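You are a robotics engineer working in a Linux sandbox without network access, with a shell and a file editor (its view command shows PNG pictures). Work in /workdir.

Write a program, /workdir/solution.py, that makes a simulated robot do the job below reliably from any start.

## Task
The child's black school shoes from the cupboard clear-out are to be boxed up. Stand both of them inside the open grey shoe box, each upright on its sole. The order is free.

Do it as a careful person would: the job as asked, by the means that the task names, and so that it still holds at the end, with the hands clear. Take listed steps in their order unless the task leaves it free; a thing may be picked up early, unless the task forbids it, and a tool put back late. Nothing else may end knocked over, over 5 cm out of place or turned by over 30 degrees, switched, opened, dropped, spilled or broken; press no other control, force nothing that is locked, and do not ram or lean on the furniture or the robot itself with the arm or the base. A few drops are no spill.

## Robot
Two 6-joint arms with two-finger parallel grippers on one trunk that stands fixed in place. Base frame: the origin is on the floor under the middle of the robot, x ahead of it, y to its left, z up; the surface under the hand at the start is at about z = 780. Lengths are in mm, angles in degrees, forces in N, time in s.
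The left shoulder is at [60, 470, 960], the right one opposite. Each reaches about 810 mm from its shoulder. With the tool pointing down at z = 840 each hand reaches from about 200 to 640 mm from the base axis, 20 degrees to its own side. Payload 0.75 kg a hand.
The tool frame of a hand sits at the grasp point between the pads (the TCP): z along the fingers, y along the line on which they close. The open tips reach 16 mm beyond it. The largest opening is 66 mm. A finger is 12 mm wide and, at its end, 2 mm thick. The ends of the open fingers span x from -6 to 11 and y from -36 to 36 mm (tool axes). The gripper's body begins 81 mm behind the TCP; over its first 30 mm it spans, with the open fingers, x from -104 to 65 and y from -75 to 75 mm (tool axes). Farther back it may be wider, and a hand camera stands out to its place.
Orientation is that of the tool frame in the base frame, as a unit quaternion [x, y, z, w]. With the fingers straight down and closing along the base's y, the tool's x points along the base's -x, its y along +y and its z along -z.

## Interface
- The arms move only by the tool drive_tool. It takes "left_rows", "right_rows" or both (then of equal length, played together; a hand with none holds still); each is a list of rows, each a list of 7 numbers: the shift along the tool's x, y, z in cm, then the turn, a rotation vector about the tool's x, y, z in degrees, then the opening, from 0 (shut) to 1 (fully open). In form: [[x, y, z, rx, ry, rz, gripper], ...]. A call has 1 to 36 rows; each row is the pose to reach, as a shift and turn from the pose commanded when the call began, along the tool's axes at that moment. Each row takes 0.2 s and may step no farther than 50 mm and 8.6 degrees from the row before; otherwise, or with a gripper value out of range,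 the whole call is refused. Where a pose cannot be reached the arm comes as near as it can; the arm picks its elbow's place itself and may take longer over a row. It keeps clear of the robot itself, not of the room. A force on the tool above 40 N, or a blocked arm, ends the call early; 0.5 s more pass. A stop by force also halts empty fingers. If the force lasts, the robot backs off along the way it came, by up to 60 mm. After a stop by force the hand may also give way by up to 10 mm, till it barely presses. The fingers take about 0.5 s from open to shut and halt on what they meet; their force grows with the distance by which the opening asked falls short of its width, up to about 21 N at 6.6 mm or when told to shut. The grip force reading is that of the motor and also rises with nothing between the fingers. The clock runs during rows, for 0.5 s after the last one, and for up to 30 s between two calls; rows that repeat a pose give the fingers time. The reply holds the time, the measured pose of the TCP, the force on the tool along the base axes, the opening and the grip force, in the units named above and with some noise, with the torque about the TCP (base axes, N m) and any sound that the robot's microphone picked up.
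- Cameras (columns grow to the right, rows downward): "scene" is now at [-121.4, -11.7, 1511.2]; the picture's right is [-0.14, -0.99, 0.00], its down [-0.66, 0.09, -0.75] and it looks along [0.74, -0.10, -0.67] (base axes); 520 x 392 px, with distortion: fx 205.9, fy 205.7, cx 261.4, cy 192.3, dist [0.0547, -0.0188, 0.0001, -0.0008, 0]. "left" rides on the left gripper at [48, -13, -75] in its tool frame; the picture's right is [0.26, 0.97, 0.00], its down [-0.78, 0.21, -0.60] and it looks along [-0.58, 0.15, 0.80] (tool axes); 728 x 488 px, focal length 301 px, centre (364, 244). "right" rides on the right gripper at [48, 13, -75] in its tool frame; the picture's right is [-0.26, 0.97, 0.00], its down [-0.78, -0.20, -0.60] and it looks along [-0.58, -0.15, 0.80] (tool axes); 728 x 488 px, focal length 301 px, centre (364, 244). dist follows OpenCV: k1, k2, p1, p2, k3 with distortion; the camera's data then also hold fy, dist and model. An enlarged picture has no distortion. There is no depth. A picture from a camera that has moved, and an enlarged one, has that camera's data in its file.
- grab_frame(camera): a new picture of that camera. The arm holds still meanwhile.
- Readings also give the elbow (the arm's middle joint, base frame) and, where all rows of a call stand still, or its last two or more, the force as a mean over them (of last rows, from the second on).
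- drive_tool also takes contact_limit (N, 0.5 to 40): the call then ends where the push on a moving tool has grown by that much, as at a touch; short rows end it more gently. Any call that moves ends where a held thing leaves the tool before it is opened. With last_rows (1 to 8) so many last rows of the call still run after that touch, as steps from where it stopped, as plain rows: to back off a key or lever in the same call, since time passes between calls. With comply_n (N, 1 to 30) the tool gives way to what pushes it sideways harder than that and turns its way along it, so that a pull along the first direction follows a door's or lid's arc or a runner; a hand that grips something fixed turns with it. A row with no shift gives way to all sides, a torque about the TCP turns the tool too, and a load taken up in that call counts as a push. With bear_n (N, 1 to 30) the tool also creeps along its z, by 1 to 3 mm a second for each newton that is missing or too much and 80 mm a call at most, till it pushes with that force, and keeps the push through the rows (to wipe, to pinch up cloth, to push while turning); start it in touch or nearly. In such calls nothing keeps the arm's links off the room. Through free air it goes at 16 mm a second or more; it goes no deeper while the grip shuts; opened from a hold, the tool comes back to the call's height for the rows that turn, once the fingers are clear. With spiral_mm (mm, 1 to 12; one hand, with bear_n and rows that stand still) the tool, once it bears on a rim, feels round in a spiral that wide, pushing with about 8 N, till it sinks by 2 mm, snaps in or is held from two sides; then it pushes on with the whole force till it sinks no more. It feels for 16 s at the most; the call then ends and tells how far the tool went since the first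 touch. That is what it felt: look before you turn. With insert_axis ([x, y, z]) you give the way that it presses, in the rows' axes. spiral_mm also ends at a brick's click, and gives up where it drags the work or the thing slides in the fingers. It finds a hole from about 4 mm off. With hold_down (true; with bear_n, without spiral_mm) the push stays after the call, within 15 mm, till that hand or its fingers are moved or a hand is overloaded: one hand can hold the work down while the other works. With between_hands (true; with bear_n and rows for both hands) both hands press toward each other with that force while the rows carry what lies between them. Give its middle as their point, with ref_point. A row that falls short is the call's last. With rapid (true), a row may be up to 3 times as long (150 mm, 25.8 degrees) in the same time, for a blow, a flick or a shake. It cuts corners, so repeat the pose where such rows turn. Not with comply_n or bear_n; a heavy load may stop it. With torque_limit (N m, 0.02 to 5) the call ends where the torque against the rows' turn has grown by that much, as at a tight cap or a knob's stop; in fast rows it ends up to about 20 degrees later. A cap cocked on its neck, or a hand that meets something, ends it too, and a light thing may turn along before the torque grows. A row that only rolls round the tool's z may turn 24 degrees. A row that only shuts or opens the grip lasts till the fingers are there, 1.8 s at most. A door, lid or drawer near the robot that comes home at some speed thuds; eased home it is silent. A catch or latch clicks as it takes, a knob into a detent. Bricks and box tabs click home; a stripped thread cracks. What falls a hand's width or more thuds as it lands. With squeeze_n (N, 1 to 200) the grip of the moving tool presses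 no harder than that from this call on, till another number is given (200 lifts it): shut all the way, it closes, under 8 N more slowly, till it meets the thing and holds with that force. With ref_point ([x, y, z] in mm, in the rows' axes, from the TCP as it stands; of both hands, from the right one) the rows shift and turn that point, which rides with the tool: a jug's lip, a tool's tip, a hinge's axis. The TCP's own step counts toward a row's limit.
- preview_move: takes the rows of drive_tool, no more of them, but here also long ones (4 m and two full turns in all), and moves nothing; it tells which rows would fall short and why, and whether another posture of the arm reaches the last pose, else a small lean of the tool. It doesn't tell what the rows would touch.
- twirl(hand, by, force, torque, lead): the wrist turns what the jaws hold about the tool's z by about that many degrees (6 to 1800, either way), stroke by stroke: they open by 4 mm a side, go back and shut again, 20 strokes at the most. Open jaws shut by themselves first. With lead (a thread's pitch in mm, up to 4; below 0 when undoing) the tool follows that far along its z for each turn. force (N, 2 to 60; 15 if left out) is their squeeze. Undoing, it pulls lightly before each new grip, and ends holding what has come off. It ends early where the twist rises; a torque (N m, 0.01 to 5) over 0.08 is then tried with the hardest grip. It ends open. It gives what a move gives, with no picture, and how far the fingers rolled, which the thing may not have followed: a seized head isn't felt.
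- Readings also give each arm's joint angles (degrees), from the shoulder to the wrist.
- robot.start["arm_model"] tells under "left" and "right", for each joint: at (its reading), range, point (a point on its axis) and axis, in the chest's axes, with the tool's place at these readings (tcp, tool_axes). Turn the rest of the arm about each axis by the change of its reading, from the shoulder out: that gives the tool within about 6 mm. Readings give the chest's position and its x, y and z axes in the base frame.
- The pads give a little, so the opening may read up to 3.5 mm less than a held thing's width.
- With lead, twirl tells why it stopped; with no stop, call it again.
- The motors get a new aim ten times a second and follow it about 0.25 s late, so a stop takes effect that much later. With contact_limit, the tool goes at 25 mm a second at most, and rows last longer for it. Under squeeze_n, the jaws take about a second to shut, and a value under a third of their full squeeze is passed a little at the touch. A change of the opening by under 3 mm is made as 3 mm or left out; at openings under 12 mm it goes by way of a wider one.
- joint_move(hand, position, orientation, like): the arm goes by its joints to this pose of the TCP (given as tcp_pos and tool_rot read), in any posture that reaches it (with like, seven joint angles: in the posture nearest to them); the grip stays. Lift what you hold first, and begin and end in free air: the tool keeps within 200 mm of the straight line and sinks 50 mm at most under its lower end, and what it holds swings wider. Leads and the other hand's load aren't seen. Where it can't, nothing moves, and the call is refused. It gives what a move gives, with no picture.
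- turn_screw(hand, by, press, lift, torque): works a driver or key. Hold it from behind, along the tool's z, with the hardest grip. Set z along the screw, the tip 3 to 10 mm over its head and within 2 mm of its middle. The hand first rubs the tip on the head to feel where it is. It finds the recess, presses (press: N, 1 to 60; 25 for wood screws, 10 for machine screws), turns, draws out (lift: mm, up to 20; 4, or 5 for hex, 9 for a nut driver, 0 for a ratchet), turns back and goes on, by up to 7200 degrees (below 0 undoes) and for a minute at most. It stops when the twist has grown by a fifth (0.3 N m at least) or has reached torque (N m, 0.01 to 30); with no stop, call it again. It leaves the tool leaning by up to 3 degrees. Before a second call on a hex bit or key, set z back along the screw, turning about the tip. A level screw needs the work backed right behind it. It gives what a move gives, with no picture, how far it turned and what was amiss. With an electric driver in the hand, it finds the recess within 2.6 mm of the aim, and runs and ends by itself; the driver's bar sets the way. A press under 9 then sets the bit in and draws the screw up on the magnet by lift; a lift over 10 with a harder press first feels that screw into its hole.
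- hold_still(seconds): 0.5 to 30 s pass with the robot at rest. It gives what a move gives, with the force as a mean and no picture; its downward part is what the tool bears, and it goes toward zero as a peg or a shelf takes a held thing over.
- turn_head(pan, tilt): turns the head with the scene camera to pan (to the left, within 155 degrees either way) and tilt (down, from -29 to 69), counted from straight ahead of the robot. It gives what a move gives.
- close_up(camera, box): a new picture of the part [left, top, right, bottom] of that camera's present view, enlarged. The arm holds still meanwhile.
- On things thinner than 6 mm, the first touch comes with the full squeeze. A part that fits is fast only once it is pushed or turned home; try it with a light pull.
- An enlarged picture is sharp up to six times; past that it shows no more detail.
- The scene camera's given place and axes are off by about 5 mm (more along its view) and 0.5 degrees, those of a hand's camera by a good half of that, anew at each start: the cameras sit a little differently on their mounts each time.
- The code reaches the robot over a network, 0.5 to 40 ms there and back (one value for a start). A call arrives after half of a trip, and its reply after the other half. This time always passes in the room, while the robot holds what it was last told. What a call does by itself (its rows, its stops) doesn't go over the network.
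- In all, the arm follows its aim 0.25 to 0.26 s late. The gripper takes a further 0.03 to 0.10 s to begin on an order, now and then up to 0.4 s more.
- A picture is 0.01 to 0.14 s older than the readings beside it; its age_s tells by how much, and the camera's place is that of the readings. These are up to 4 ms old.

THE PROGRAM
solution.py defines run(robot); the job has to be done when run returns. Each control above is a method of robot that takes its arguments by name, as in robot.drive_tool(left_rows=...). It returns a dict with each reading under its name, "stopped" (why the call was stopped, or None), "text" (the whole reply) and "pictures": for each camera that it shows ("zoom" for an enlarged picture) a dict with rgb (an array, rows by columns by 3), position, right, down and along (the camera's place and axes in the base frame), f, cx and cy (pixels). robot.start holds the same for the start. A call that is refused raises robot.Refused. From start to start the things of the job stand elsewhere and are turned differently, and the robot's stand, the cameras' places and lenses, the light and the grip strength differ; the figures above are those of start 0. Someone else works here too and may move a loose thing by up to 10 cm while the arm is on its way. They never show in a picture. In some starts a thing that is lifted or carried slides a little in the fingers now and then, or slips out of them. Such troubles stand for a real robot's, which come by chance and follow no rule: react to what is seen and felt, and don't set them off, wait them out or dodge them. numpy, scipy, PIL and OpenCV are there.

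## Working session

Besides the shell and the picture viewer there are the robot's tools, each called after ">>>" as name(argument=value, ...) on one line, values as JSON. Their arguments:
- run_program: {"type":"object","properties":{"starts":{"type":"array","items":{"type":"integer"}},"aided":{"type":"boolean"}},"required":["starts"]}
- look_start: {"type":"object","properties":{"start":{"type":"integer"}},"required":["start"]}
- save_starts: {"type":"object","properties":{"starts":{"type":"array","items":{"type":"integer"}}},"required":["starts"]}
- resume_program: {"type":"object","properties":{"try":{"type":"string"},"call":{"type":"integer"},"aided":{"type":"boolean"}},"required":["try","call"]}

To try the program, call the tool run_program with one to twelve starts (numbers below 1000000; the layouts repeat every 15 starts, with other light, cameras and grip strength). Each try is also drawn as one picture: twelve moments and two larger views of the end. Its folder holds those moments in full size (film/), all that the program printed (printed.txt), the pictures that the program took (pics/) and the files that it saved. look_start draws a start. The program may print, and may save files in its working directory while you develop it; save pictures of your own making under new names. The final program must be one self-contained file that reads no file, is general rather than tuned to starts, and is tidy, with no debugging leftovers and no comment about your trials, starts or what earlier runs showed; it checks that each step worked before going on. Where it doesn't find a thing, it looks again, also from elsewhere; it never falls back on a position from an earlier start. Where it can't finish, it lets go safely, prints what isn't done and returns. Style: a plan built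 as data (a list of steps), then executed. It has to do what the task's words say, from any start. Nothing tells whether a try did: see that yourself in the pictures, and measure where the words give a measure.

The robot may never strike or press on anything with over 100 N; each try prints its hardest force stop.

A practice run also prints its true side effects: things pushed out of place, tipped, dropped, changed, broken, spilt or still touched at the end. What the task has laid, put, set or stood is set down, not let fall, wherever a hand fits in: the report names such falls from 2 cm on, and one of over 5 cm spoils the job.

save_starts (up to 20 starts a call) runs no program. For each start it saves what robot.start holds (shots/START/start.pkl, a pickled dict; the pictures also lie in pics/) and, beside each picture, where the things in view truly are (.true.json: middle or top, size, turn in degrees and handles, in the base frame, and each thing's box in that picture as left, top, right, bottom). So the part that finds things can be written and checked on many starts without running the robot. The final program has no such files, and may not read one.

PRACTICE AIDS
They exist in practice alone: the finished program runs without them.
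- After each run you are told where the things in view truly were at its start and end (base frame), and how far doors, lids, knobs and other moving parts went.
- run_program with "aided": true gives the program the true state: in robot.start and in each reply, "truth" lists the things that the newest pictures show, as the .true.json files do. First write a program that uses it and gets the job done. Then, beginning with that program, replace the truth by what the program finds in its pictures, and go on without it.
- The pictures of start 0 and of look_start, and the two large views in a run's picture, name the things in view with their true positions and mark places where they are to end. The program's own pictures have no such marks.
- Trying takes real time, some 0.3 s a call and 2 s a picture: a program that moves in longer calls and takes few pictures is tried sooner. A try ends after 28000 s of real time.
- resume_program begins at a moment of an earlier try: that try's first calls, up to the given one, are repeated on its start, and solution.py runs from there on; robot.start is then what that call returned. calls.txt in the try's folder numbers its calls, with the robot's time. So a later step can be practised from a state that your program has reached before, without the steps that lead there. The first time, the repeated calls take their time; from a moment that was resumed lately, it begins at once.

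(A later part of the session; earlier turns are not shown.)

```bash
cd /workdir/dev; for s in 0 3 4 8; do echo "=== $s"; cat ../runs/026_start$s/out.txt | cut -c1-200 | head -60; done
```

```text
=== 0
  #1 t=3.0 travel/insist/move/drive left 12 [ 230.9  481.6 1076.4] F [10.3, -0.8, 4.7] w 66.0 0.0  
  #2 t=5.9 travel/insist/move/drive right 12 [ 198.4 -618.3 1077.1] F [-4.9, 7.6, -9.4] w 66.0 0.1  
== plan
  #8 t=9.2 travel/insist/move/drive left 7 [ 246.1  254.7 1099.7] F [-6.5, 8.9, -8.0] w 66.0 0.0  
   FIT plan/survey/find_box [9] Box  0.16 [0.0] [0. 0. 0.] yaw 0.0 tilt 0.0 | d 0.0s
   FIT plan/survey/find_box [9] Box  0.31 [0.0] [0. 0. 0.] yaw 0.0 tilt 0.0 | d 0.0s
   FIT plan/survey/find_box [9] Box  0.19 [0.0] [0. 0. 0.] yaw 0.0 tilt 0.0 | d 0.0s
   FIT plan/survey/find_box [9] Box  0.19 [0.0] [0. 0. 0.] yaw 0.0 tilt 0.0 | d 0.0s
   FIT plan/survey/find_box [9] Box  0.21 [0.0] [0. 0. 0.] yaw 0.0 tilt 0.0 | d 0.0s
   FIT plan/survey/find_box [9] Box  0.25 [0.0] [0. 0. 0.] yaw 0.0 tilt 0.0 | d 0.0s
   FIT plan/survey/find_box [9] Box  0.13 [0.0] [0. 0. 0.] yaw 0.0 tilt 0.0 | d 0.0s
   FIT plan/survey/find_box [9] Box  0.13 [0.0] [0. 0. 0.] yaw 0.0 tilt 0.0 | d 0.0s
   FIT plan/survey/find_box [9] Box  0.08 [0.0] [0. 0. 0.] yaw 0.0 tilt 0.0 | d 0.0s
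   FIT plan/survey/find_box [9] Box  0.2 [0.0] [0. 0. 0.] yaw 0.0 tilt 0.0 | d 0.0s
   FIT survey/find_shoes/find_another_shoe/identify_shoe [9] Shoe 1 0.85 [0.85] [377.7 257.6 780. ] yaw 169.3 tilt 0.0 | d 0.2s
   FIT survey/find_shoes/find_another_shoe/identify_shoe [9] Shoe -1 0.5 [0.5] [378.5 261.6 780. ] yaw 167.0 tilt 0.0 | d 0.2s
   FIT survey/find_shoes/find_another_shoe/add [9] Shoe 1 0.85 [0.85] [377.7 257.6 780. ] yaw 169.4 tilt 0.0 | d [-0. -0.  0. -0.  0.  0.] 0.0s
   FIT survey/find_shoes/find_another_shoe/identify_shoe [9] Shoe -1 0.64 [0.64] [139.9 500.3 878.6] yaw 102.1 tilt 149.7 | d 1.8s
   FIT survey/find_shoes/find_another_shoe/identify_shoe [9] Shoe -1 0.54 [0.54] [145.4 523.  791.1] yaw -91.5 tilt 50.2 | d 1.9s
   FIT survey/find_shoes/find_another_shoe/identify_shoe [9] Shoe -1 0.71 [0.71] [141.9 437.5 932.7] yaw -125.8 tilt 161.1 | d 2.5s
   FIT survey/find_shoes/find_another_shoe/add [9] Shoe -1 0.71 [0.71] [141.9 437.1 932.7] yaw -125.8 tilt 161.1 | d [ 0.  -0.4  0.   0.   0.  -0. ] 0.0s
  #10 t=19.5 travel/insist/move/drive left 7 [ 231.5  480.  1078.8] F [10.3, -0.8, 6.2] w 66.0 0.0  
  #11 t=21.6 travel/insist/move/drive right 8 [ 244.9 -384.6 1098.2] F [-7.4, -5.2, -8.2] w 66.0 0.1  
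   FIT plan/survey/find_box [12] Box  0.22 [0.0] [0. 0. 0.] yaw 0.0 tilt 0.0 | d 0.0s
   FIT plan/survey/find_box [12] Box  0.2 [0.0] [0. 0. 0.] yaw 0.0 tilt 0.0 | d 0.0s
   FIT plan/survey/find_box [12] Box  0.18 [0.0] [0. 0. 0.] yaw 0.0 tilt 0.0 | d 0.0s
   FIT plan/survey/find_box [12] Box  0.22 [0.0] [0. 0. 0.] yaw 0.0 tilt 0.0 | d 0.0s
   FIT plan/survey/find_box [12] Box  0.22 [0.0] [0. 0. 0.] yaw 0.0 tilt 0.0 | d 0.0s
   FIT plan/survey/find_box [12] Box  0.23 [0.0] [0. 0. 0.] yaw 0.0 tilt 0.0 | d 0.0s
   FIT plan/survey/find_box [12] Box  0.22 [0.0] [0. 0. 0.] yaw 0.0 tilt 0.0 | d 0.0s
   FIT plan/survey/find_box [12] Box  0.16 [0.0] [0. 0. 0.] yaw 0.0 tilt 0.0 | d 0.0s
   FIT plan/survey/find_box [12] Box  0.23 [0.0] [0. 0. 0.] yaw 0.0 tilt 0.0 | d 0.0s
   FIT plan/survey/find_box [12] Box  0.19 [0.0] [0. 0. 0.] yaw 0.0 tilt 0.0 | d 0.0s
  #13 t=24.7 travel/insist/move/drive right 8 [ 193.3 -617.3 1076.4] F [-5.5, 8.6, -6.6] w 66.0 0.0  
!!!! SETBACK the box was not found
      belief 1 [377.7 257.6 780. ] yaw 169.4 tilt 0.0 in box [377.7 257.6 780. ] yaw 169.4 tilt 0.0
      belief -1 [141.9 437.1 932.7] yaw -125.8 tilt 161.1 in box [141.9 437.1 932.7] yaw -125.8 tilt 161.1
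      truth [385.0, 275.0, 815.0] 169.0 0 [780.0, 850.0] in box [0. 0.] 0 []
      truth [350.0, -331.0, 815.0] 150.0 0 [780.0, 850.0] in box [0. 0.] 0 []
== recover
      truth [385.0, 275.0, 815.0] 169.0 0 [780.0, 850.0] in box [0. 0.] 0 []
      truth [350.0, -331.0, 815.0] 150.0 0 [780.0, 850.0] in box [0. 0.] 0 []
== plan
   FIT plan/survey/find_box [17] Box  0.89 [0.89] [407.7 -38.5 780. ] yaw 81.2 tilt 0.0 | d 0.0s
  #18 t=29.0 travel/insist/move/drive right 16 [ 359.   -43.5 1051.7] F [-14.8, -23.4, -12.2] w 66.0 0.1  
   FIT plan/survey [19] Box  0.93 [0.93] [407.7 -38.5 780. ] yaw 81.2 tilt 0.0 | d [2.3 0.1 1.5 1.1 2.6 1.4] 0.0s
   FIT plan/survey/find_shoes [19] Shoe 1 0.88 [0.88] [380.5 273.5 784.3] yaw 171.9 tilt 0.5 | d [ 2.8 15.8  4.3  0.   0.5  2.5] 0.0s
   FIT plan/survey/find_shoes/add [19] Shoe 1 0.89 [0.89] [382.8 277.4 780. ] yaw 171.3 tilt 0.0 | d [ 2.2  3.9  0.  -0.   0.  -0.6] 0.0s
   FIT plan/survey/find_shoes [19] Shoe -1 0.0 [0.0] [141.9 437.1 932.7] yaw -125.8 tilt 161.1 | d [0. 0. 0. 0. 0. 0.] 0.0s
   FIT survey/find_shoes/find_another_shoe/identify_shoe [19] Shoe -1 0.81 [0.81] [ 349.  -330.4  780. ] yaw 150.5 tilt 0.0 | d 0.2s
   FIT survey/find_shoes/find_another_shoe/add [19] Shoe -1 0.81 [0.81] [ 349.  -330.4  780. ] yaw 150.5 tilt 0.0 | d [-0. -0. -0.  0.  0. -0.] 0.0s
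  #20 t=33.6 travel/insist/move/drive right 17 [ 194.3 -617.3 1073.6] F [-5.0, 8.3, -7.3] w 66.0 0.0  
      belief 1 [382.8 277.4 780. ] yaw 171.3 tilt 0.0 in box [308.3  73.   -0. ] yaw 90.1 tilt 0.0
      belief -1 [ 349.  -330.4  780. ] yaw 150.5 tilt 0.0 in box [-297.5   13.3    0. ] yaw 69.4 tilt 0.0
      truth [385.0, 275.0, 815.0] 169.0 0 [780.0, 850.0] in box [0. 0.] 0 []
      truth [350.0, -331.0, 815.0] 150.0 0 [780.0, 850.0] in box [0. 0.] 0 []
== reach right -1 [-45.  -23.5  43. ] yaw -178.0 tilt 0.0
  #21 t=36.6 travel/insist/move/drive right 11 [ 398.7 -333.1  949.9] F [1.3, -1.1, 5.4] w 32.8 0.0  
   FIT reach/sight_shoe [22] Shoe -1 0.88 [0.88] [ 349.1 -330.9  780. ] yaw 151.1 tilt 0.0 | d [-0.1  1.  -2.7  0.8 -0.7 -0.7] [ 0.1 -0.5  0.  -0.   0.   0.5] 0.0s
  #23 t=37.9 reach/descend/move/drive right 3 [ 399.  -332.   930.9] F [1.5, -0.3, 5.5] w 32.8 0.1  
=== 3
  #1 t=1.2 travel/rise/move/drive left 3 [ 349.1   55.3 1016.7] F [-10.7, 13.8, -8.4] w 66.0 0.0  
  #2 t=4.3 travel/insist/move/drive left 13 [ 232.1  482.9 1078.1] F [9.1, -0.9, 5.7] w 66.0 0.0  
  #3 t=5.4 travel/rise/move/drive right 3 [ 480.4 -296.2 1002.3] F [-1.4, 0.7, -9.3] w 66.0 0.1  
  #4 t=8.4 travel/insist/move/drive right 12 [ 199.5 -621.4 1072.6] F [0.1, 2.0, -10.3] w 66.0 0.2  
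== plan
  #10 t=11.6 travel/insist/move/drive left 7 [ 247.7  252.7 1101.8] F [-5.7, 8.4, -7.9] w 66.0 0.1  
   FIT plan/survey/find_box [11] Box  0.35 [0.0] [0. 0. 0.] yaw 0.0 tilt 0.0 | d 0.0s
   FIT plan/survey/find_box [11] Box  0.24 [0.0] [0. 0. 0.] yaw 0.0 tilt 0.0 | d 0.0s
   FIT plan/survey/find_box [11] Box  0.22 [0.0] [0. 0. 0.] yaw 0.0 tilt 0.0 | d 0.0s
   FIT plan/survey/find_box [11] Box  0.25 [0.0] [0. 0. 0.] yaw 0.0 tilt 0.0 | d 0.0s
   FIT plan/survey/find_box [11] Box  0.24 [0.0] [0. 0. 0.] yaw 0.0 tilt 0.0 | d 0.0s
   FIT plan/survey/find_box [11] Box  0.35 [0.0] [0. 0. 0.] yaw 0.0 tilt 0.0 | d 0.0s
   FIT plan/survey/find_box [11] Box  0.22 [0.0] [0. 0. 0.] yaw 0.0 tilt 0.0 | d 0.0s
   FIT plan/survey/find_box [11] Box  0.2 [0.0] [0. 0. 0.] yaw 0.0 tilt 0.0 | d 0.0s
   FIT plan/survey/find_box [11] Box  0.24 [0.0] [0. 0. 0.] yaw 0.0 tilt 0.0 | d 0.0s
   FIT plan/survey/find_box [11] Box  0.23 [0.0] [0. 0. 0.] yaw 0.0 tilt 0.0 | d 0.0s
   FIT survey/find_shoes/find_another_shoe/identify_shoe [11] Shoe 1 0.69 [0.69] [553.5 201.8 780. ] yaw 89.4 tilt 0.0 | d 0.2s
   FIT survey/find_shoes/find_another_shoe/identify_shoe [11] Shoe -1 0.51 [0.51] [556.6 201.2 780. ] yaw 95.2 tilt 0.0 | d 0.2s
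   FIT survey/find_shoes/find_another_shoe/identify_shoe [11] Shoe 1 0.8 [0.8] [548.6 203.7 786.4] yaw 90.8 tilt 2.1 | d 2.3s
   FIT survey/find_shoes/find_another_shoe/identify_shoe [11] Shoe -1 0.79 [0.79] [532.  203.5 804.2] yaw 93.3 tilt 100.0 | d 2.0s
   FIT survey/find_shoes/find_another_shoe/add [11] Shoe 1 0.69 [0.69] [553.5 201.8 780. ] yaw 89.3 tilt 0.0 | d [-0.  -0.   0.   0.  -0.  -0.1] 0.0s
   FIT survey/find_shoes/find_another_shoe/identify_shoe [11] Shoe -1 0.5 [0.5] [150.3 585.  825. ] yaw -118.2 tilt 93.9 | d 1.8s
   FIT survey/find_shoes/find_another_shoe/identify_shoe [11] Shoe -1 0.5 [0.5] [167.4 435.7 909.2] yaw -88.9 tilt 152.4 | d 1.9s
   FIT survey/find_shoes/find_another_shoe/identify_shoe [11] Shoe -1 0.58 [0.58] [165.4 400.9 942.6] yaw -98.4 tilt 150.2 | d 1.9s
   FIT survey/find_shoes/find_another_shoe/identify_shoe [11] Shoe -1 0.56 [0.56] [199.5 367.9 851.8] yaw 131.4 tilt 88.4 | d 2.0s
  #12 t=30.1 travel/insist/move/drive left 7 [ 230.2  479.6 1078.4] F [8.7, -1.8, 4.9] w 66.0 0.1  
  #13 t=32.3 travel/insist/move/drive right 8 [ 245.1 -383.1 1101. ] F [-7.5, -6.0, -9.4] w 66.0 0.0  
   FIT plan/survey/find_box [14] Box  0.23 [0.0] [0. 0. 0.] yaw 0.0 tilt 0.0 | d 0.0s
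   FIT plan/survey/find_box [14] Box  0.21 [0.0] [0. 0. 0.] yaw 0.0 tilt 0.0 | d 0.0s
   FIT plan/survey/find_box [14] Box  0.2 [0.0] [0. 0. 0.] yaw 0.0 tilt 0.0 | d 0.0s
   FIT plan/survey/find_box [14] Box  0.2 [0.0] [0. 0. 0.] yaw 0.0 tilt 0.0 | d 0.0s
   FIT plan/survey/find_box [14] Box  0.18 [0.0] [0. 0. 0.] yaw 0.0 tilt 0.0 | d 0.0s
   FIT plan/survey/find_box [14] Box  0.19 [0.0] [0. 0. 0.] yaw 0.0 tilt 0.0 | d 0.0s
   FIT plan/survey/find_box [14] Box  0.12 [0.0] [0. 0. 0.] yaw 0.0 tilt 0.0 | d 0.0s
   FIT plan/survey/find_box [14] Box  0.18 [0.0] [0. 0. 0.] yaw 0.0 tilt 0.0 | d 0.0s
   FIT plan/survey/find_box [14] Box  0.21 [0.0] [0. 0. 0.] yaw 0.0 tilt 0.0 | d 0.0s
   FIT plan/survey/find_box [14] Box  0.15 [0.0] [0. 0. 0.] yaw 0.0 tilt 0.0 | d 0.0s
   FIT survey/find_shoes/find_another_shoe/identify_shoe [14] Shoe -1 0.72 [0.72] [ 377.  -554.5  780. ] yaw -81.0 tilt 0.0 | d 0.2s
   FIT survey/find_shoes/find_another_shoe/identify_shoe [14] Shoe -1 0.91 [0.91] [ 375.8 -556.4  783.8] yaw -81.9 tilt 4.3 | d 0.1s
   FIT survey/find_shoes/find_another_shoe/add [14] Shoe -1 0.89 [0.89] [ 374.5 -555.4  787.7] yaw -81.5 tilt 4.3 | d [-1.3  1.  -0.   0.  -0.   0.4] 0.0s
  #15 t=35.5 travel/insist/move/drive right 8 [ 197.  -617.  1077.2] F [-5.9, 8.2, -8.3] w 66.0 0.0  
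!!!! SETBACK the box was not found
      belief 1 [553.5 201.8 780. ] yaw 89.3 tilt 0.0 in box [553.5 201.8 780. ] yaw 89.3 tilt 0.0
      belief -1 [ 374.5 -555.4  787.7] yaw -81.5 tilt 4.3 in box [ 374.5 -555.4  787.7] yaw -81.5 tilt 4.3
      truth [534.0, 212.0, 815.0] 95.0 0 [780.0, 850.0] in box [0. 0.] 0 []
      truth [383.0, -509.0, 815.0] -75.0 0 [780.0, 850.0] in box [0. 0.] 0 []
== recover
      truth [534.0, 212.0, 815.0] 95.0 0 [780.0, 850.0] in box [0. 0.] 0 []
      truth [383.0, -509.0, 815.0] -75.0 0 [780.0, 850.0] in box [0. 0.] 0 []
== plan
   FIT plan/survey/find_box [19] Box  0.81 [0.81] [415.5 -52.6 780. ] yaw -7.5 tilt 0.0 | d 0.0s
  #20 t=39.9 travel/insist/move/drive right 16 [ 409.   -98.9 1052.2] F [-18.5, -23.0, -13.8] w 66.0 0.0  
   FIT plan/survey [21] Box  0.78 [0.78] [415.5 -52.6 780. ] yaw -7.5 tilt 0.0 | d [-7.3 -2.6  8.   3.6  2.5  6.4] 0.1s
   FIT plan/survey/find_shoes [21] Shoe 1 0.8 [0.8] [533.5 214.8 775.4] yaw 94.3 tilt 1.4 | d [-20.   13.   -4.6  -0.7   1.2   5. ] 0.0s
   FIT plan/survey/find_shoes/add [21] Shoe 1 0.67 [0.67] [532.2 211.4 780. ] yaw 94.4 tilt 0.0 | d [-1.3 -3.4 -0.  -0.   0.   0. ] 0.0s
   FIT plan/survey/find_shoes [21] Shoe -1 0.0 [0.0] [ 374.5 -555.4  787.7] yaw -81.5 tilt 4.3 | d [0. 0. 0. 0. 0. 0.] 0.0s
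   FIT survey/find_shoes/find_another_shoe/identify_shoe [21] Shoe -1 0.68 [0.68] [224.9 -41.1 802.5] yaw 75.2 tilt 47.0 | d 2.2s
   FIT survey/find_shoes/find_another_shoe/identify_shoe [21] Shoe -1 0.84 [0.84] [243.9 -14.5 828. ] yaw -123.3 tilt 82.4 | d 1.9s
   FIT survey/find_shoes/find_another_shoe/add [21] Shoe -1 0.86 [0.86] [243.8 -14.7 827.6] yaw -123.5 tilt 82.4 | d [-0.1 -0.2  0.  -0.   0.  -0.2] 0.0s
  #22 t=50.2 travel/insist/move/drive right 15 [ 204.6 -616.9 1069.5] F [-5.9, 8.5, -7.7] w 66.0 0.0  
=== 4
  #1 t=3.1 travel/insist/move/drive left 13 [ 231.6  482.1 1077.5] F [10.2, -1.0, 6.0] w 66.0 0.1  
  #2 t=4.3 travel/rise/move/drive right 3 [ 437.7 -289.4 1004.4] F [0.2, 0.2, -9.9] w 66.0 0.1  
  #3 t=7.2 travel/insist/move/drive right 12 [ 198.9 -619.4 1073.5] F [-0.5, 2.1, -8.5] w 66.0 0.1  
== plan
  #9 t=10.3 travel/insist/move/drive left 7 [ 247.3  253.6 1102.7] F [-6.7, 8.3, -9.1] w 66.0 0.0  
   FIT plan/survey/find_box [10] Box  0.19 [0.0] [0. 0. 0.] yaw 0.0 tilt 0.0 | d 0.0s
   FIT plan/survey/find_box [10] Box  0.16 [0.0] [0. 0. 0.] yaw 0.0 tilt 0.0 | d 0.0s
   FIT plan/survey/find_box [10] Box  0.19 [0.0] [0. 0. 0.] yaw 0.0 tilt 0.0 | d 0.0s
   FIT plan/survey/find_box [10] Box  0.18 [0.0] [0. 0. 0.] yaw 0.0 tilt 0.0 | d 0.0s
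   FIT plan/survey/find_box [10] Box  0.2 [0.0] [0. 0. 0.] yaw 0.0 tilt 0.0 | d 0.0s
   FIT plan/survey/find_box [10] Box  0.16 [0.0] [0. 0. 0.] yaw 0.0 tilt 0.0 | d 0.0s
   FIT plan/survey/find_box [10] Box  0.31 [0.0] [0. 0. 0.] yaw 0.0 tilt 0.0 | d 0.0s
   FIT plan/survey/find_box [10] Box  0.09 [0.0] [0. 0. 0.] yaw 0.0 tilt 0.0 | d 0.0s
   FIT plan/survey/find_box [10] Box  0.15 [0.0] [0. 0. 0.] yaw 0.0 tilt 0.0 | d 0.0s
   FIT plan/survey/find_box [10] Box  0.12 [0.0] [0. 0. 0.] yaw 0.0 tilt 0.0 | d 0.0s
   FIT survey/find_shoes/find_another_shoe/identify_shoe [10] Shoe 1 0.86 [0.86] [364.4 218.3 780. ] yaw -96.4 tilt 0.0 | d 0.2s
   FIT survey/find_shoes/find_another_shoe/identify_shoe [10] Shoe -1 0.67 [0.67] [356.1 220.  780. ] yaw -102.4 tilt 0.0 | d 0.3s
   FIT survey/find_shoes/find_another_shoe/add [10] Shoe 1 0.86 [0.86] [364.4 218.3 780. ] yaw -96.4 tilt 0.0 | d [ 0.  0.  0. -0. -0.  0.] 0.0s
   FIT survey/find_shoes/find_another_shoe/identify_shoe [10] Shoe -1 0.66 [0.66] [132.3 467.5 837.5] yaw -96.6 tilt 28.1 | d 1.9s
   FIT survey/find_shoes/find_another_shoe/identify_shoe [10] Shoe -1 0.71 [0.71] [176.6 422.9 882.9] yaw -73.9 tilt 86.7 | d 2.2s
   FIT survey/find_shoes/find_another_shoe/add [10] Shoe -1 0.7 [0.7] [176.6 422.9 882.9] yaw -73.8 tilt 86.7 | d [-0.  -0.   0.   0.   0.   0.1] 0.0s
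  #11 t=18.6 travel/insist/move/drive left 7 [ 230.8  480.7 1078. ] F [9.6, -0.6, 6.5] w 66.0 0.0  
  #12 t=20.7 travel/insist/move/drive right 8 [ 246.6 -382.2 1100.4] F [-8.5, -5.4, -8.9] w 66.0 0.0  
   FIT plan/survey/find_box [13] Box  0.18 [0.0] [0. 0. 0.] yaw 0.0 tilt 0.0 | d 0.0s
   FIT plan/survey/find_box [13] Box  0.17 [0.0] [0. 0. 0.] yaw 0.0 tilt 0.0 | d 0.0s
   FIT plan/survey/find_box [13] Box  0.13 [0.0] [0. 0. 0.] yaw 0.0 tilt 0.0 | d 0.0s
   FIT plan/survey/find_box [13] Box  0.13 [0.0] [0. 0. 0.] yaw 0.0 tilt 0.0 | d 0.0s
   FIT plan/survey/find_box [13] Box  0.19 [0.0] [0. 0. 0.] yaw 0.0 tilt 0.0 | d 0.0s
   FIT plan/survey/find_box [13] Box  0.17 [0.0] [0. 0. 0.] yaw 0.0 tilt 0.0 | d 0.0s
   FIT plan/survey/find_box [13] Box  0.11 [0.0] [0. 0. 0.] yaw 0.0 tilt 0.0 | d 0.0s
   FIT plan/survey/find_box [13] Box  0.07 [0.0] [0. 0. 0.] yaw 0.0 tilt 0.0 | d 0.0s
   FIT plan/survey/find_box [13] Box  0.11 [0.0] [0. 0. 0.] yaw 0.0 tilt 0.0 | d 0.0s
   FIT plan/survey/find_box [13] Box  0.17 [0.0] [0. 0. 0.] yaw 0.0 tilt 0.0 | d 0.0s
  #14 t=23.7 travel/insist/move/drive right 8 [ 196.1 -617.9 1076.1] F [-5.3, 8.7, -9.1] w 66.0 0.0  
!!!! SETBACK the box was not found
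      belief 1 [364.4 218.3 780. ] yaw -96.4 tilt 0.0 in box [364.4 218.3 780. ] yaw -96.4 tilt 0.0
      belief -1 [176.6 422.9 882.9] yaw -73.8 tilt 86.7 in box [176.6 422.9 882.9] yaw -73.8 tilt 86.7
      truth [360.0, 220.0, 815.0] -98.0 0 [780.0, 850.0] in box [0. 0.] 0 []
      truth [314.0, -428.0, 815.0] -137.0 0 [780.0, 850.0] in box [0. 0.] 0 []
== recover
      truth [360.0, 220.0, 815.0] -98.0 0 [780.0, 850.0] in box [0. 0.] 0 []
      truth [314.0, -428.0, 815.0] -137.0 0 [780.0, 850.0] in box [0. 0.] 0 []
== plan
   FIT plan/survey/find_box [18] Box  0.93 [0.93] [333.7 -67.3 780. ] yaw 89.4 tilt 0.0 | d 0.0s
  #19 t=27.9 travel/insist/move/drive right 16 [ 293.   -68.9 1051.3] F [-11.2, -20.7, -10.8] w 66.0 0.1  
   FIT plan/survey [20] Box  0.88 [0.88] [333.7 -67.3 780. ] yaw 89.4 tilt 0.0 | d [ 5.1 -3.5 -1.9 -2.  -1.1 -2.9] 0.0s
   FIT plan/survey/find_shoes [20] Shoe 1 0.3 [0.01] [364.4 218.3 780. ] yaw -96.4 tilt 0.0 | d [0. 0. 0. 0. 0. 0.] 0.0s
   FIT plan/survey/find_shoes [20] Shoe -1 0.0 [0.0] [176.6 422.9 882.9] yaw -73.8 tilt 86.7 | d [0. 0. 0. 0. 0. 0.] 0.0s
   FIT survey/find_shoes/find_another_shoe/identify_shoe [20] Shoe 1 0.55 [0.55] [ 317.4 -428.4  780. ] yaw -139.7 tilt 0.0 | d 0.2s
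   FIT survey/find_shoes/find_another_shoe/identify_shoe [20] Shoe -1 0.64 [0.64] [ 313.4 -429.1  780. ] yaw -136.8 tilt 0.0 | d 0.2s
   FIT survey/find_shoes/find_another_shoe/identify_shoe [20] Shoe 1 0.7 [0.7] [ 299.7 -397.4  804.4] yaw -177.2 tilt 77.6 | d 1.8s
   FIT survey/find_shoes/find_another_shoe/identify_shoe [20] Shoe -1 0.84 [0.84] [ 314.6 -434.1  772.2] yaw -137.0 tilt 2.5 | d 1.8s
   FIT survey/find_shoes/find_another_shoe/add [20] Shoe -1 0.64 [0.64] [ 313.5 -429.3  780. ] yaw -136.7 tilt 0.0 | d [-1.1  4.8 -0.   0.  -0.   0.3] 0.0s
   FIT survey/find_shoes/find_another_shoe/identify_shoe [20] Shoe 1 0.66 [0.66] [312.4 145.5 820.6] yaw 13.0 tilt 70.2 | d 1.7s
  #21 t=45.9 travel/insist/move/drive right 15 [ 191.8 -613.8 1079.7] F [-5.8, 8.8, -8.8] w 66.0 0.1  
  #22 t=47.8 travel/insist/move/drive left 7 [ 247.1  254.2 1101.6] F [-7.2, 9.1, -8.5] w 66.0 0.1  
   FIT plan/survey [23] Box  0.96 [0.96] [333.7 -67.3 780. ] yaw 89.4 tilt 0.0 | d [ 3.  -0.3  2.6  1.1  1.3 -1.5] 0.0s
   FIT plan/survey/find_shoes [23] Shoe 1 0.9 [0.9] [359.  221.  782.1] yaw -98.0 tilt 0.6 | d [-5.4  2.7  2.1  0.5  0.3 -1.7] 0.0s
   FIT plan/survey/find_shoes/add [23] Shoe 1 0.87 [0.87] [359.9 220.8 780. ] yaw -98.5 tilt 0.0 | d [ 1.  -0.2  0.   0.   0.  -0.5] 0.0s
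  #24 t=49.9 travel/insist/move/drive left 7 [ 226.   483.4 1075.5] F [9.8, -0.9, 6.4] w 66.0 0.0  
=== 8
  #1 t=2.8 travel/insist/move/drive left 11 [ 232.8  481.3 1077.5] F [8.9, -0.3, 2.0] w 66.0 0.0  
  #2 t=3.9 travel/rise/move/drive right 3 [ 377.5 -178.7 1005.3] F [-0.1, 1.0, -7.7] w 66.0 0.1  
  #3 t=7.0 travel/insist/move/drive right 13 [ 195.9 -619.  1073.3] F [-5.0, 8.1, -9.9] w 66.0 0.1  
== plan
  #9 t=10.1 travel/insist/move/drive left 7 [ 247.4  254.6 1101.7] F [-7.9, 10.0, -10.1] w 66.0 0.0  
   FIT plan/survey/find_box [10] Box  0.18 [0.0] [0. 0. 0.] yaw 0.0 tilt 0.0 | d 0.0s
   FIT plan/survey/find_box [10] Box  0.14 [0.0] [0. 0. 0.] yaw 0.0 tilt 0.0 | d 0.0s
   FIT plan/survey/find_box [10] Box  0.11 [0.0] [0. 0. 0.] yaw 0.0 tilt 0.0 | d 0.0s
   FIT plan/survey/find_box [10] Box  0.31 [0.0] [0. 0. 0.] yaw 0.0 tilt 0.0 | d 0.0s
   FIT plan/survey/find_box [10] Box  0.13 [0.0] [0. 0. 0.] yaw 0.0 tilt 0.0 | d 0.0s
   FIT plan/survey/find_box [10] Box  0.21 [0.0] [0. 0. 0.] yaw 0.0 tilt 0.0 | d 0.0s
   FIT plan/survey/find_box [10] Box  0.19 [0.0] [0. 0. 0.] yaw 0.0 tilt 0.0 | d 0.0s
   FIT plan/survey/find_box [10] Box  0.26 [0.0] [0. 0. 0.] yaw 0.0 tilt 0.0 | d 0.0s
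   FIT plan/survey/find_box [10] Box  0.18 [0.0] [0. 0. 0.] yaw 0.0 tilt 0.0 | d 0.0s
   FIT plan/survey/find_box [10] Box  0.15 [0.0] [0. 0. 0.] yaw 0.0 tilt 0.0 | d 0.0s
   FIT survey/find_shoes/find_another_shoe/identify_shoe [10] Shoe 1 0.8 [0.8] [493.1 301.6 780. ] yaw -83.0 tilt 0.0 | d 0.2s
   FIT survey/find_shoes/find_another_shoe/identify_shoe [10] Shoe -1 0.61 [0.61] [485.7 299.8 780. ] yaw -87.6 tilt 0.0 | d 0.2s
   FIT survey/find_shoes/find_another_shoe/identify_shoe [10] Shoe 1 0.9 [0.9] [496.8 301.8 775. ] yaw -84.1 tilt 1.2 | d 0.1s
   FIT survey/find_shoes/find_another_shoe/identify_shoe [10] Shoe -1 0.78 [0.78] [476.5 290.7 803.9] yaw -49.7 tilt 107.2 | d 2.0s
   FIT survey/find_shoes/find_another_shoe/add [10] Shoe 1 0.8 [0.8] [493.1 301.6 780. ] yaw -83.0 tilt 0.0 | d [-0.  0. -0. -0. -0.  0.] 0.0s
   FIT survey/find_shoes/find_another_shoe/identify_shoe [10] Shoe -1 0.59 [0.59] [172.  482.7 880.1] yaw 30.5 tilt 120.4 | d 2.3s
   FIT survey/find_shoes/find_another_shoe/identify_shoe [10] Shoe -1 0.65 [0.65] [137.  394.2 884.3] yaw 18.7 tilt 114.6 | d 2.3s
   FIT survey/find_shoes/find_another_shoe/identify_shoe [10] Shoe -1 0.49 [0.12] [100. 596. 780.] yaw 0.0 tilt 0.0 | d 1.8s
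   FIT survey/find_shoes/find_another_shoe/identify_shoe [10] Shoe -1 0.7 [0.7] [185.4 376.2 810.8] yaw 139.2 tilt 87.1 | d 2.2s
   FIT survey/find_shoes/find_another_shoe/add [10] Shoe -1 0.53 [0.53] [189.3 376.2 864.2] yaw 137.6 tilt 87.1 | d [ 3.9 -0.1  0.   0.   0.  -1.6] 0.0s
  #11 t=25.0 travel/insist/move/drive left 7 [ 231.2  482.7 1080.6] F [10.6, -0.2, 7.2] w 66.0 0.0  
  #12 t=27.1 travel/insist/move/drive right 8 [ 245.9 -382.5 1099.6] F [-8.3, -5.9, -7.6] w 66.0 0.1  
   FIT plan/survey/find_box [13] Box  0.25 [0.0] [0. 0. 0.] yaw 0.0 tilt 0.0 | d 0.0s
   FIT plan/survey/find_box [13] Box  0.26 [0.0] [0. 0. 0.] yaw 0.0 tilt 0.0 | d 0.0s
   FIT plan/survey/find_box [13] Box  0.25 [0.0] [0. 0. 0.] yaw 0.0 tilt 0.0 | d 0.0s
   FIT plan/survey/find_box [13] Box  0.25 [0.0] [0. 0. 0.] yaw 0.0 tilt 0.0 | d 0.0s
   FIT plan/survey/find_box [13] Box  0.26 [0.0] [0. 0. 0.] yaw 0.0 tilt 0.0 | d 0.0s
   FIT plan/survey/find_box [13] Box  0.25 [0.0] [0. 0. 0.] yaw 0.0 tilt 0.0 | d 0.0s
   FIT plan/survey/find_box [13] Box  0.26 [0.0] [0. 0. 0.] yaw 0.0 tilt 0.0 | d 0.0s
   FIT plan/survey/find_box [13] Box  0.23 [0.0] [0. 0. 0.] yaw 0.0 tilt 0.0 | d 0.0s
   FIT plan/survey/find_box [13] Box  0.22 [0.0] [0. 0. 0.] yaw 0.0 tilt 0.0 | d 0.0s
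   FIT plan/survey/find_box [13] Box  0.24 [0.0] [0. 0. 0.] yaw 0.0 tilt 0.0 | d 0.0s
  #14 t=30.3 travel/insist/move/drive right 8 [ 198.5 -617.7 1074.6] F [-5.4, 8.6, -6.8] w 66.0 0.0  
!!!! SETBACK the box was not found
      belief 1 [493.1 301.6 780. ] yaw -83.0 tilt 0.0 in box [493.1 301.6 780. ] yaw -83.0 tilt 0.0
      belief -1 [189.3 376.2 864.2] yaw 137.6 tilt 87.1 in box [189.3 376.2 864.2] yaw 137.6 tilt 87.1
      truth [488.0, 313.0, 815.0] -81.0 0 [780.0, 850.0] in box [0. 0.] 0 []
      truth [464.0, -417.0, 815.0] -111.0 0 [780.0, 850.0] in box [0. 0.] 0 []
== recover
      truth [488.0, 313.0, 815.0] -81.0 0 [780.0, 850.0] in box [0. 0.] 0 []
      truth [464.0, -417.0, 815.0] -111.0 0 [780.0, 850.0] in box [0. 0.] 0 []
== plan
   FIT plan/survey/find_box [18] Box  0.82 [0.82] [440.2  55.8 780. ] yaw 7.6 tilt 0.0 | d 0.0s
  #19 t=33.7 travel/insist/move/drive left 12 [ 424.5  104.1 1051.2] F [-20.9, 20.8, -12.1] w 66.0 0.0  
   FIT plan/survey [20] Box  0.79 [0.79] [440.2  55.8 780. ] yaw 7.6 tilt 0.0 | d [0.5 4.1 2.6 0.7 0.2 2.5] 0.1s
   FIT plan/survey/find_shoes [20] Shoe 1 0.0 [0.0] [493.1 301.6 780. ] yaw -83.0 tilt 0.0 | d [0. 0. 0. 0. 0. 0.] 0.0s
   FIT plan/survey/find_shoes [20] Shoe -1 0.0 [0.0] [189.3 376.2 864.2] yaw 137.6 tilt 87.1 | d [0. 0. 0. 0. 0. 0.] 0.0s
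   FIT survey/find_shoes/find_another_shoe/identify_shoe [20] Shoe 1 0.5 [0.07] [ 468. -368.  780.] yaw 70.0 tilt 0.0 | d 0.2s
   FIT survey/find_shoes/find_another_shoe/identify_shoe [20] Shoe -1 0.61 [0.61] [ 467.7 -412.8  780. ] yaw -110.5 tilt 0.0 | d 0.2s
   FIT survey/find_shoes/find_another_shoe/identify_shoe [20] Shoe 1 0.64 [0.64] [ 457.5 -406.9  826.7] yaw 6.0 tilt 158.3 | d 1.8s
   FIT survey/find_shoes/find_another_shoe/identify_shoe [20] Shoe -1 0.75 [0.75] [ 468.6 -419.2  774. ] yaw -110.9 tilt 1.3 | d 1.7s
   FIT survey/find_shoes/find_another_shoe/add [20] Shoe -1 0.61 [0.61] [ 467.7 -413.2  780. ] yaw -110.5 tilt 0.0 | d [-0.8  6.1 -0.   0.  -0.   0.4] 0.0s
   FIT survey/find_shoes/find_another_shoe/identify_shoe [20] Shoe 1 0.84 [0.84] [203.1 -26.2 882. ] yaw 175.0 tilt 136.4 | d 1.7s
   FIT survey/find_shoes/find_another_shoe/add [20] Shoe 1 0.84 [0.84] [203.  -25.9 882. ] yaw 174.9 tilt 136.4 | d [-0.   0.2 -0.  -0.   0.  -0.1] 0.0s
  #21 t=42.8 travel/insist/move/drive left 12 [ 230.9  476.  1079.3] F [10.1, -0.4, 6.7] w 66.0 0.1  
```

```bash
cd /workdir/dev; ls ../runs/026_start3/pics | head -40; python3 - <<'E'
import cv2,glob,numpy as np
fs=[]
for s in (0,3,8):
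    f=sorted(glob.glob(f'../runs/026_start{s}/pics/*_left.png')+glob.glob(f'../runs/026_start{s}/pics/*_right.png'))
    f=[x for x in f if '000_' not in x][:3]; print(f); fs+=f
ims=[cv2.resize(cv2.imread(f),(640,429)) for f in fs]
cv2.imwrite('a.png',np.vstack([np.hstack(ims[i:i+3]) for i in (0,3,6)]))
E
```

```text
000_left.json
000_left.png
000_right.json
000_right.png
000_scene.json
000_scene.png
007_scene.json
007_scene.png
008_zoom.json
008_zoom.png
009_zoom.json
009_zoom.png
010_zoom.json
010_zoom.png
012_left.json
012_left.png
016_right.json
016_right.png
019_zoom.json
019_zoom.png
020_zoom.json
020_zoom.png
021_zoom.json
021_zoom.png
022_zoom.json
022_zoom.png
024_right.json
024_right.png
029_left.json
029_left.png
036_left.json
036_left.png
041_left.json
041_left.png
044_left.json
044_left.png
045_zoom.json
045_zoom.png
047_left.json
047_left.png
['../runs/026_start0/pics/010_left.png', '../runs/026_start0/pics/014_right.png', '../runs/026_start0/pics/022_right.png']
['../runs/026_start3/pics/012_left.png', '../runs/026_start3/pics/016_right.png', '../runs/026_start3/pics/024_right.png']
['../runs/026_start8/pics/011_left.png', '../runs/026_start8/pics/015_right.png', '../runs/026_start8/pics/023_left.png']
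```

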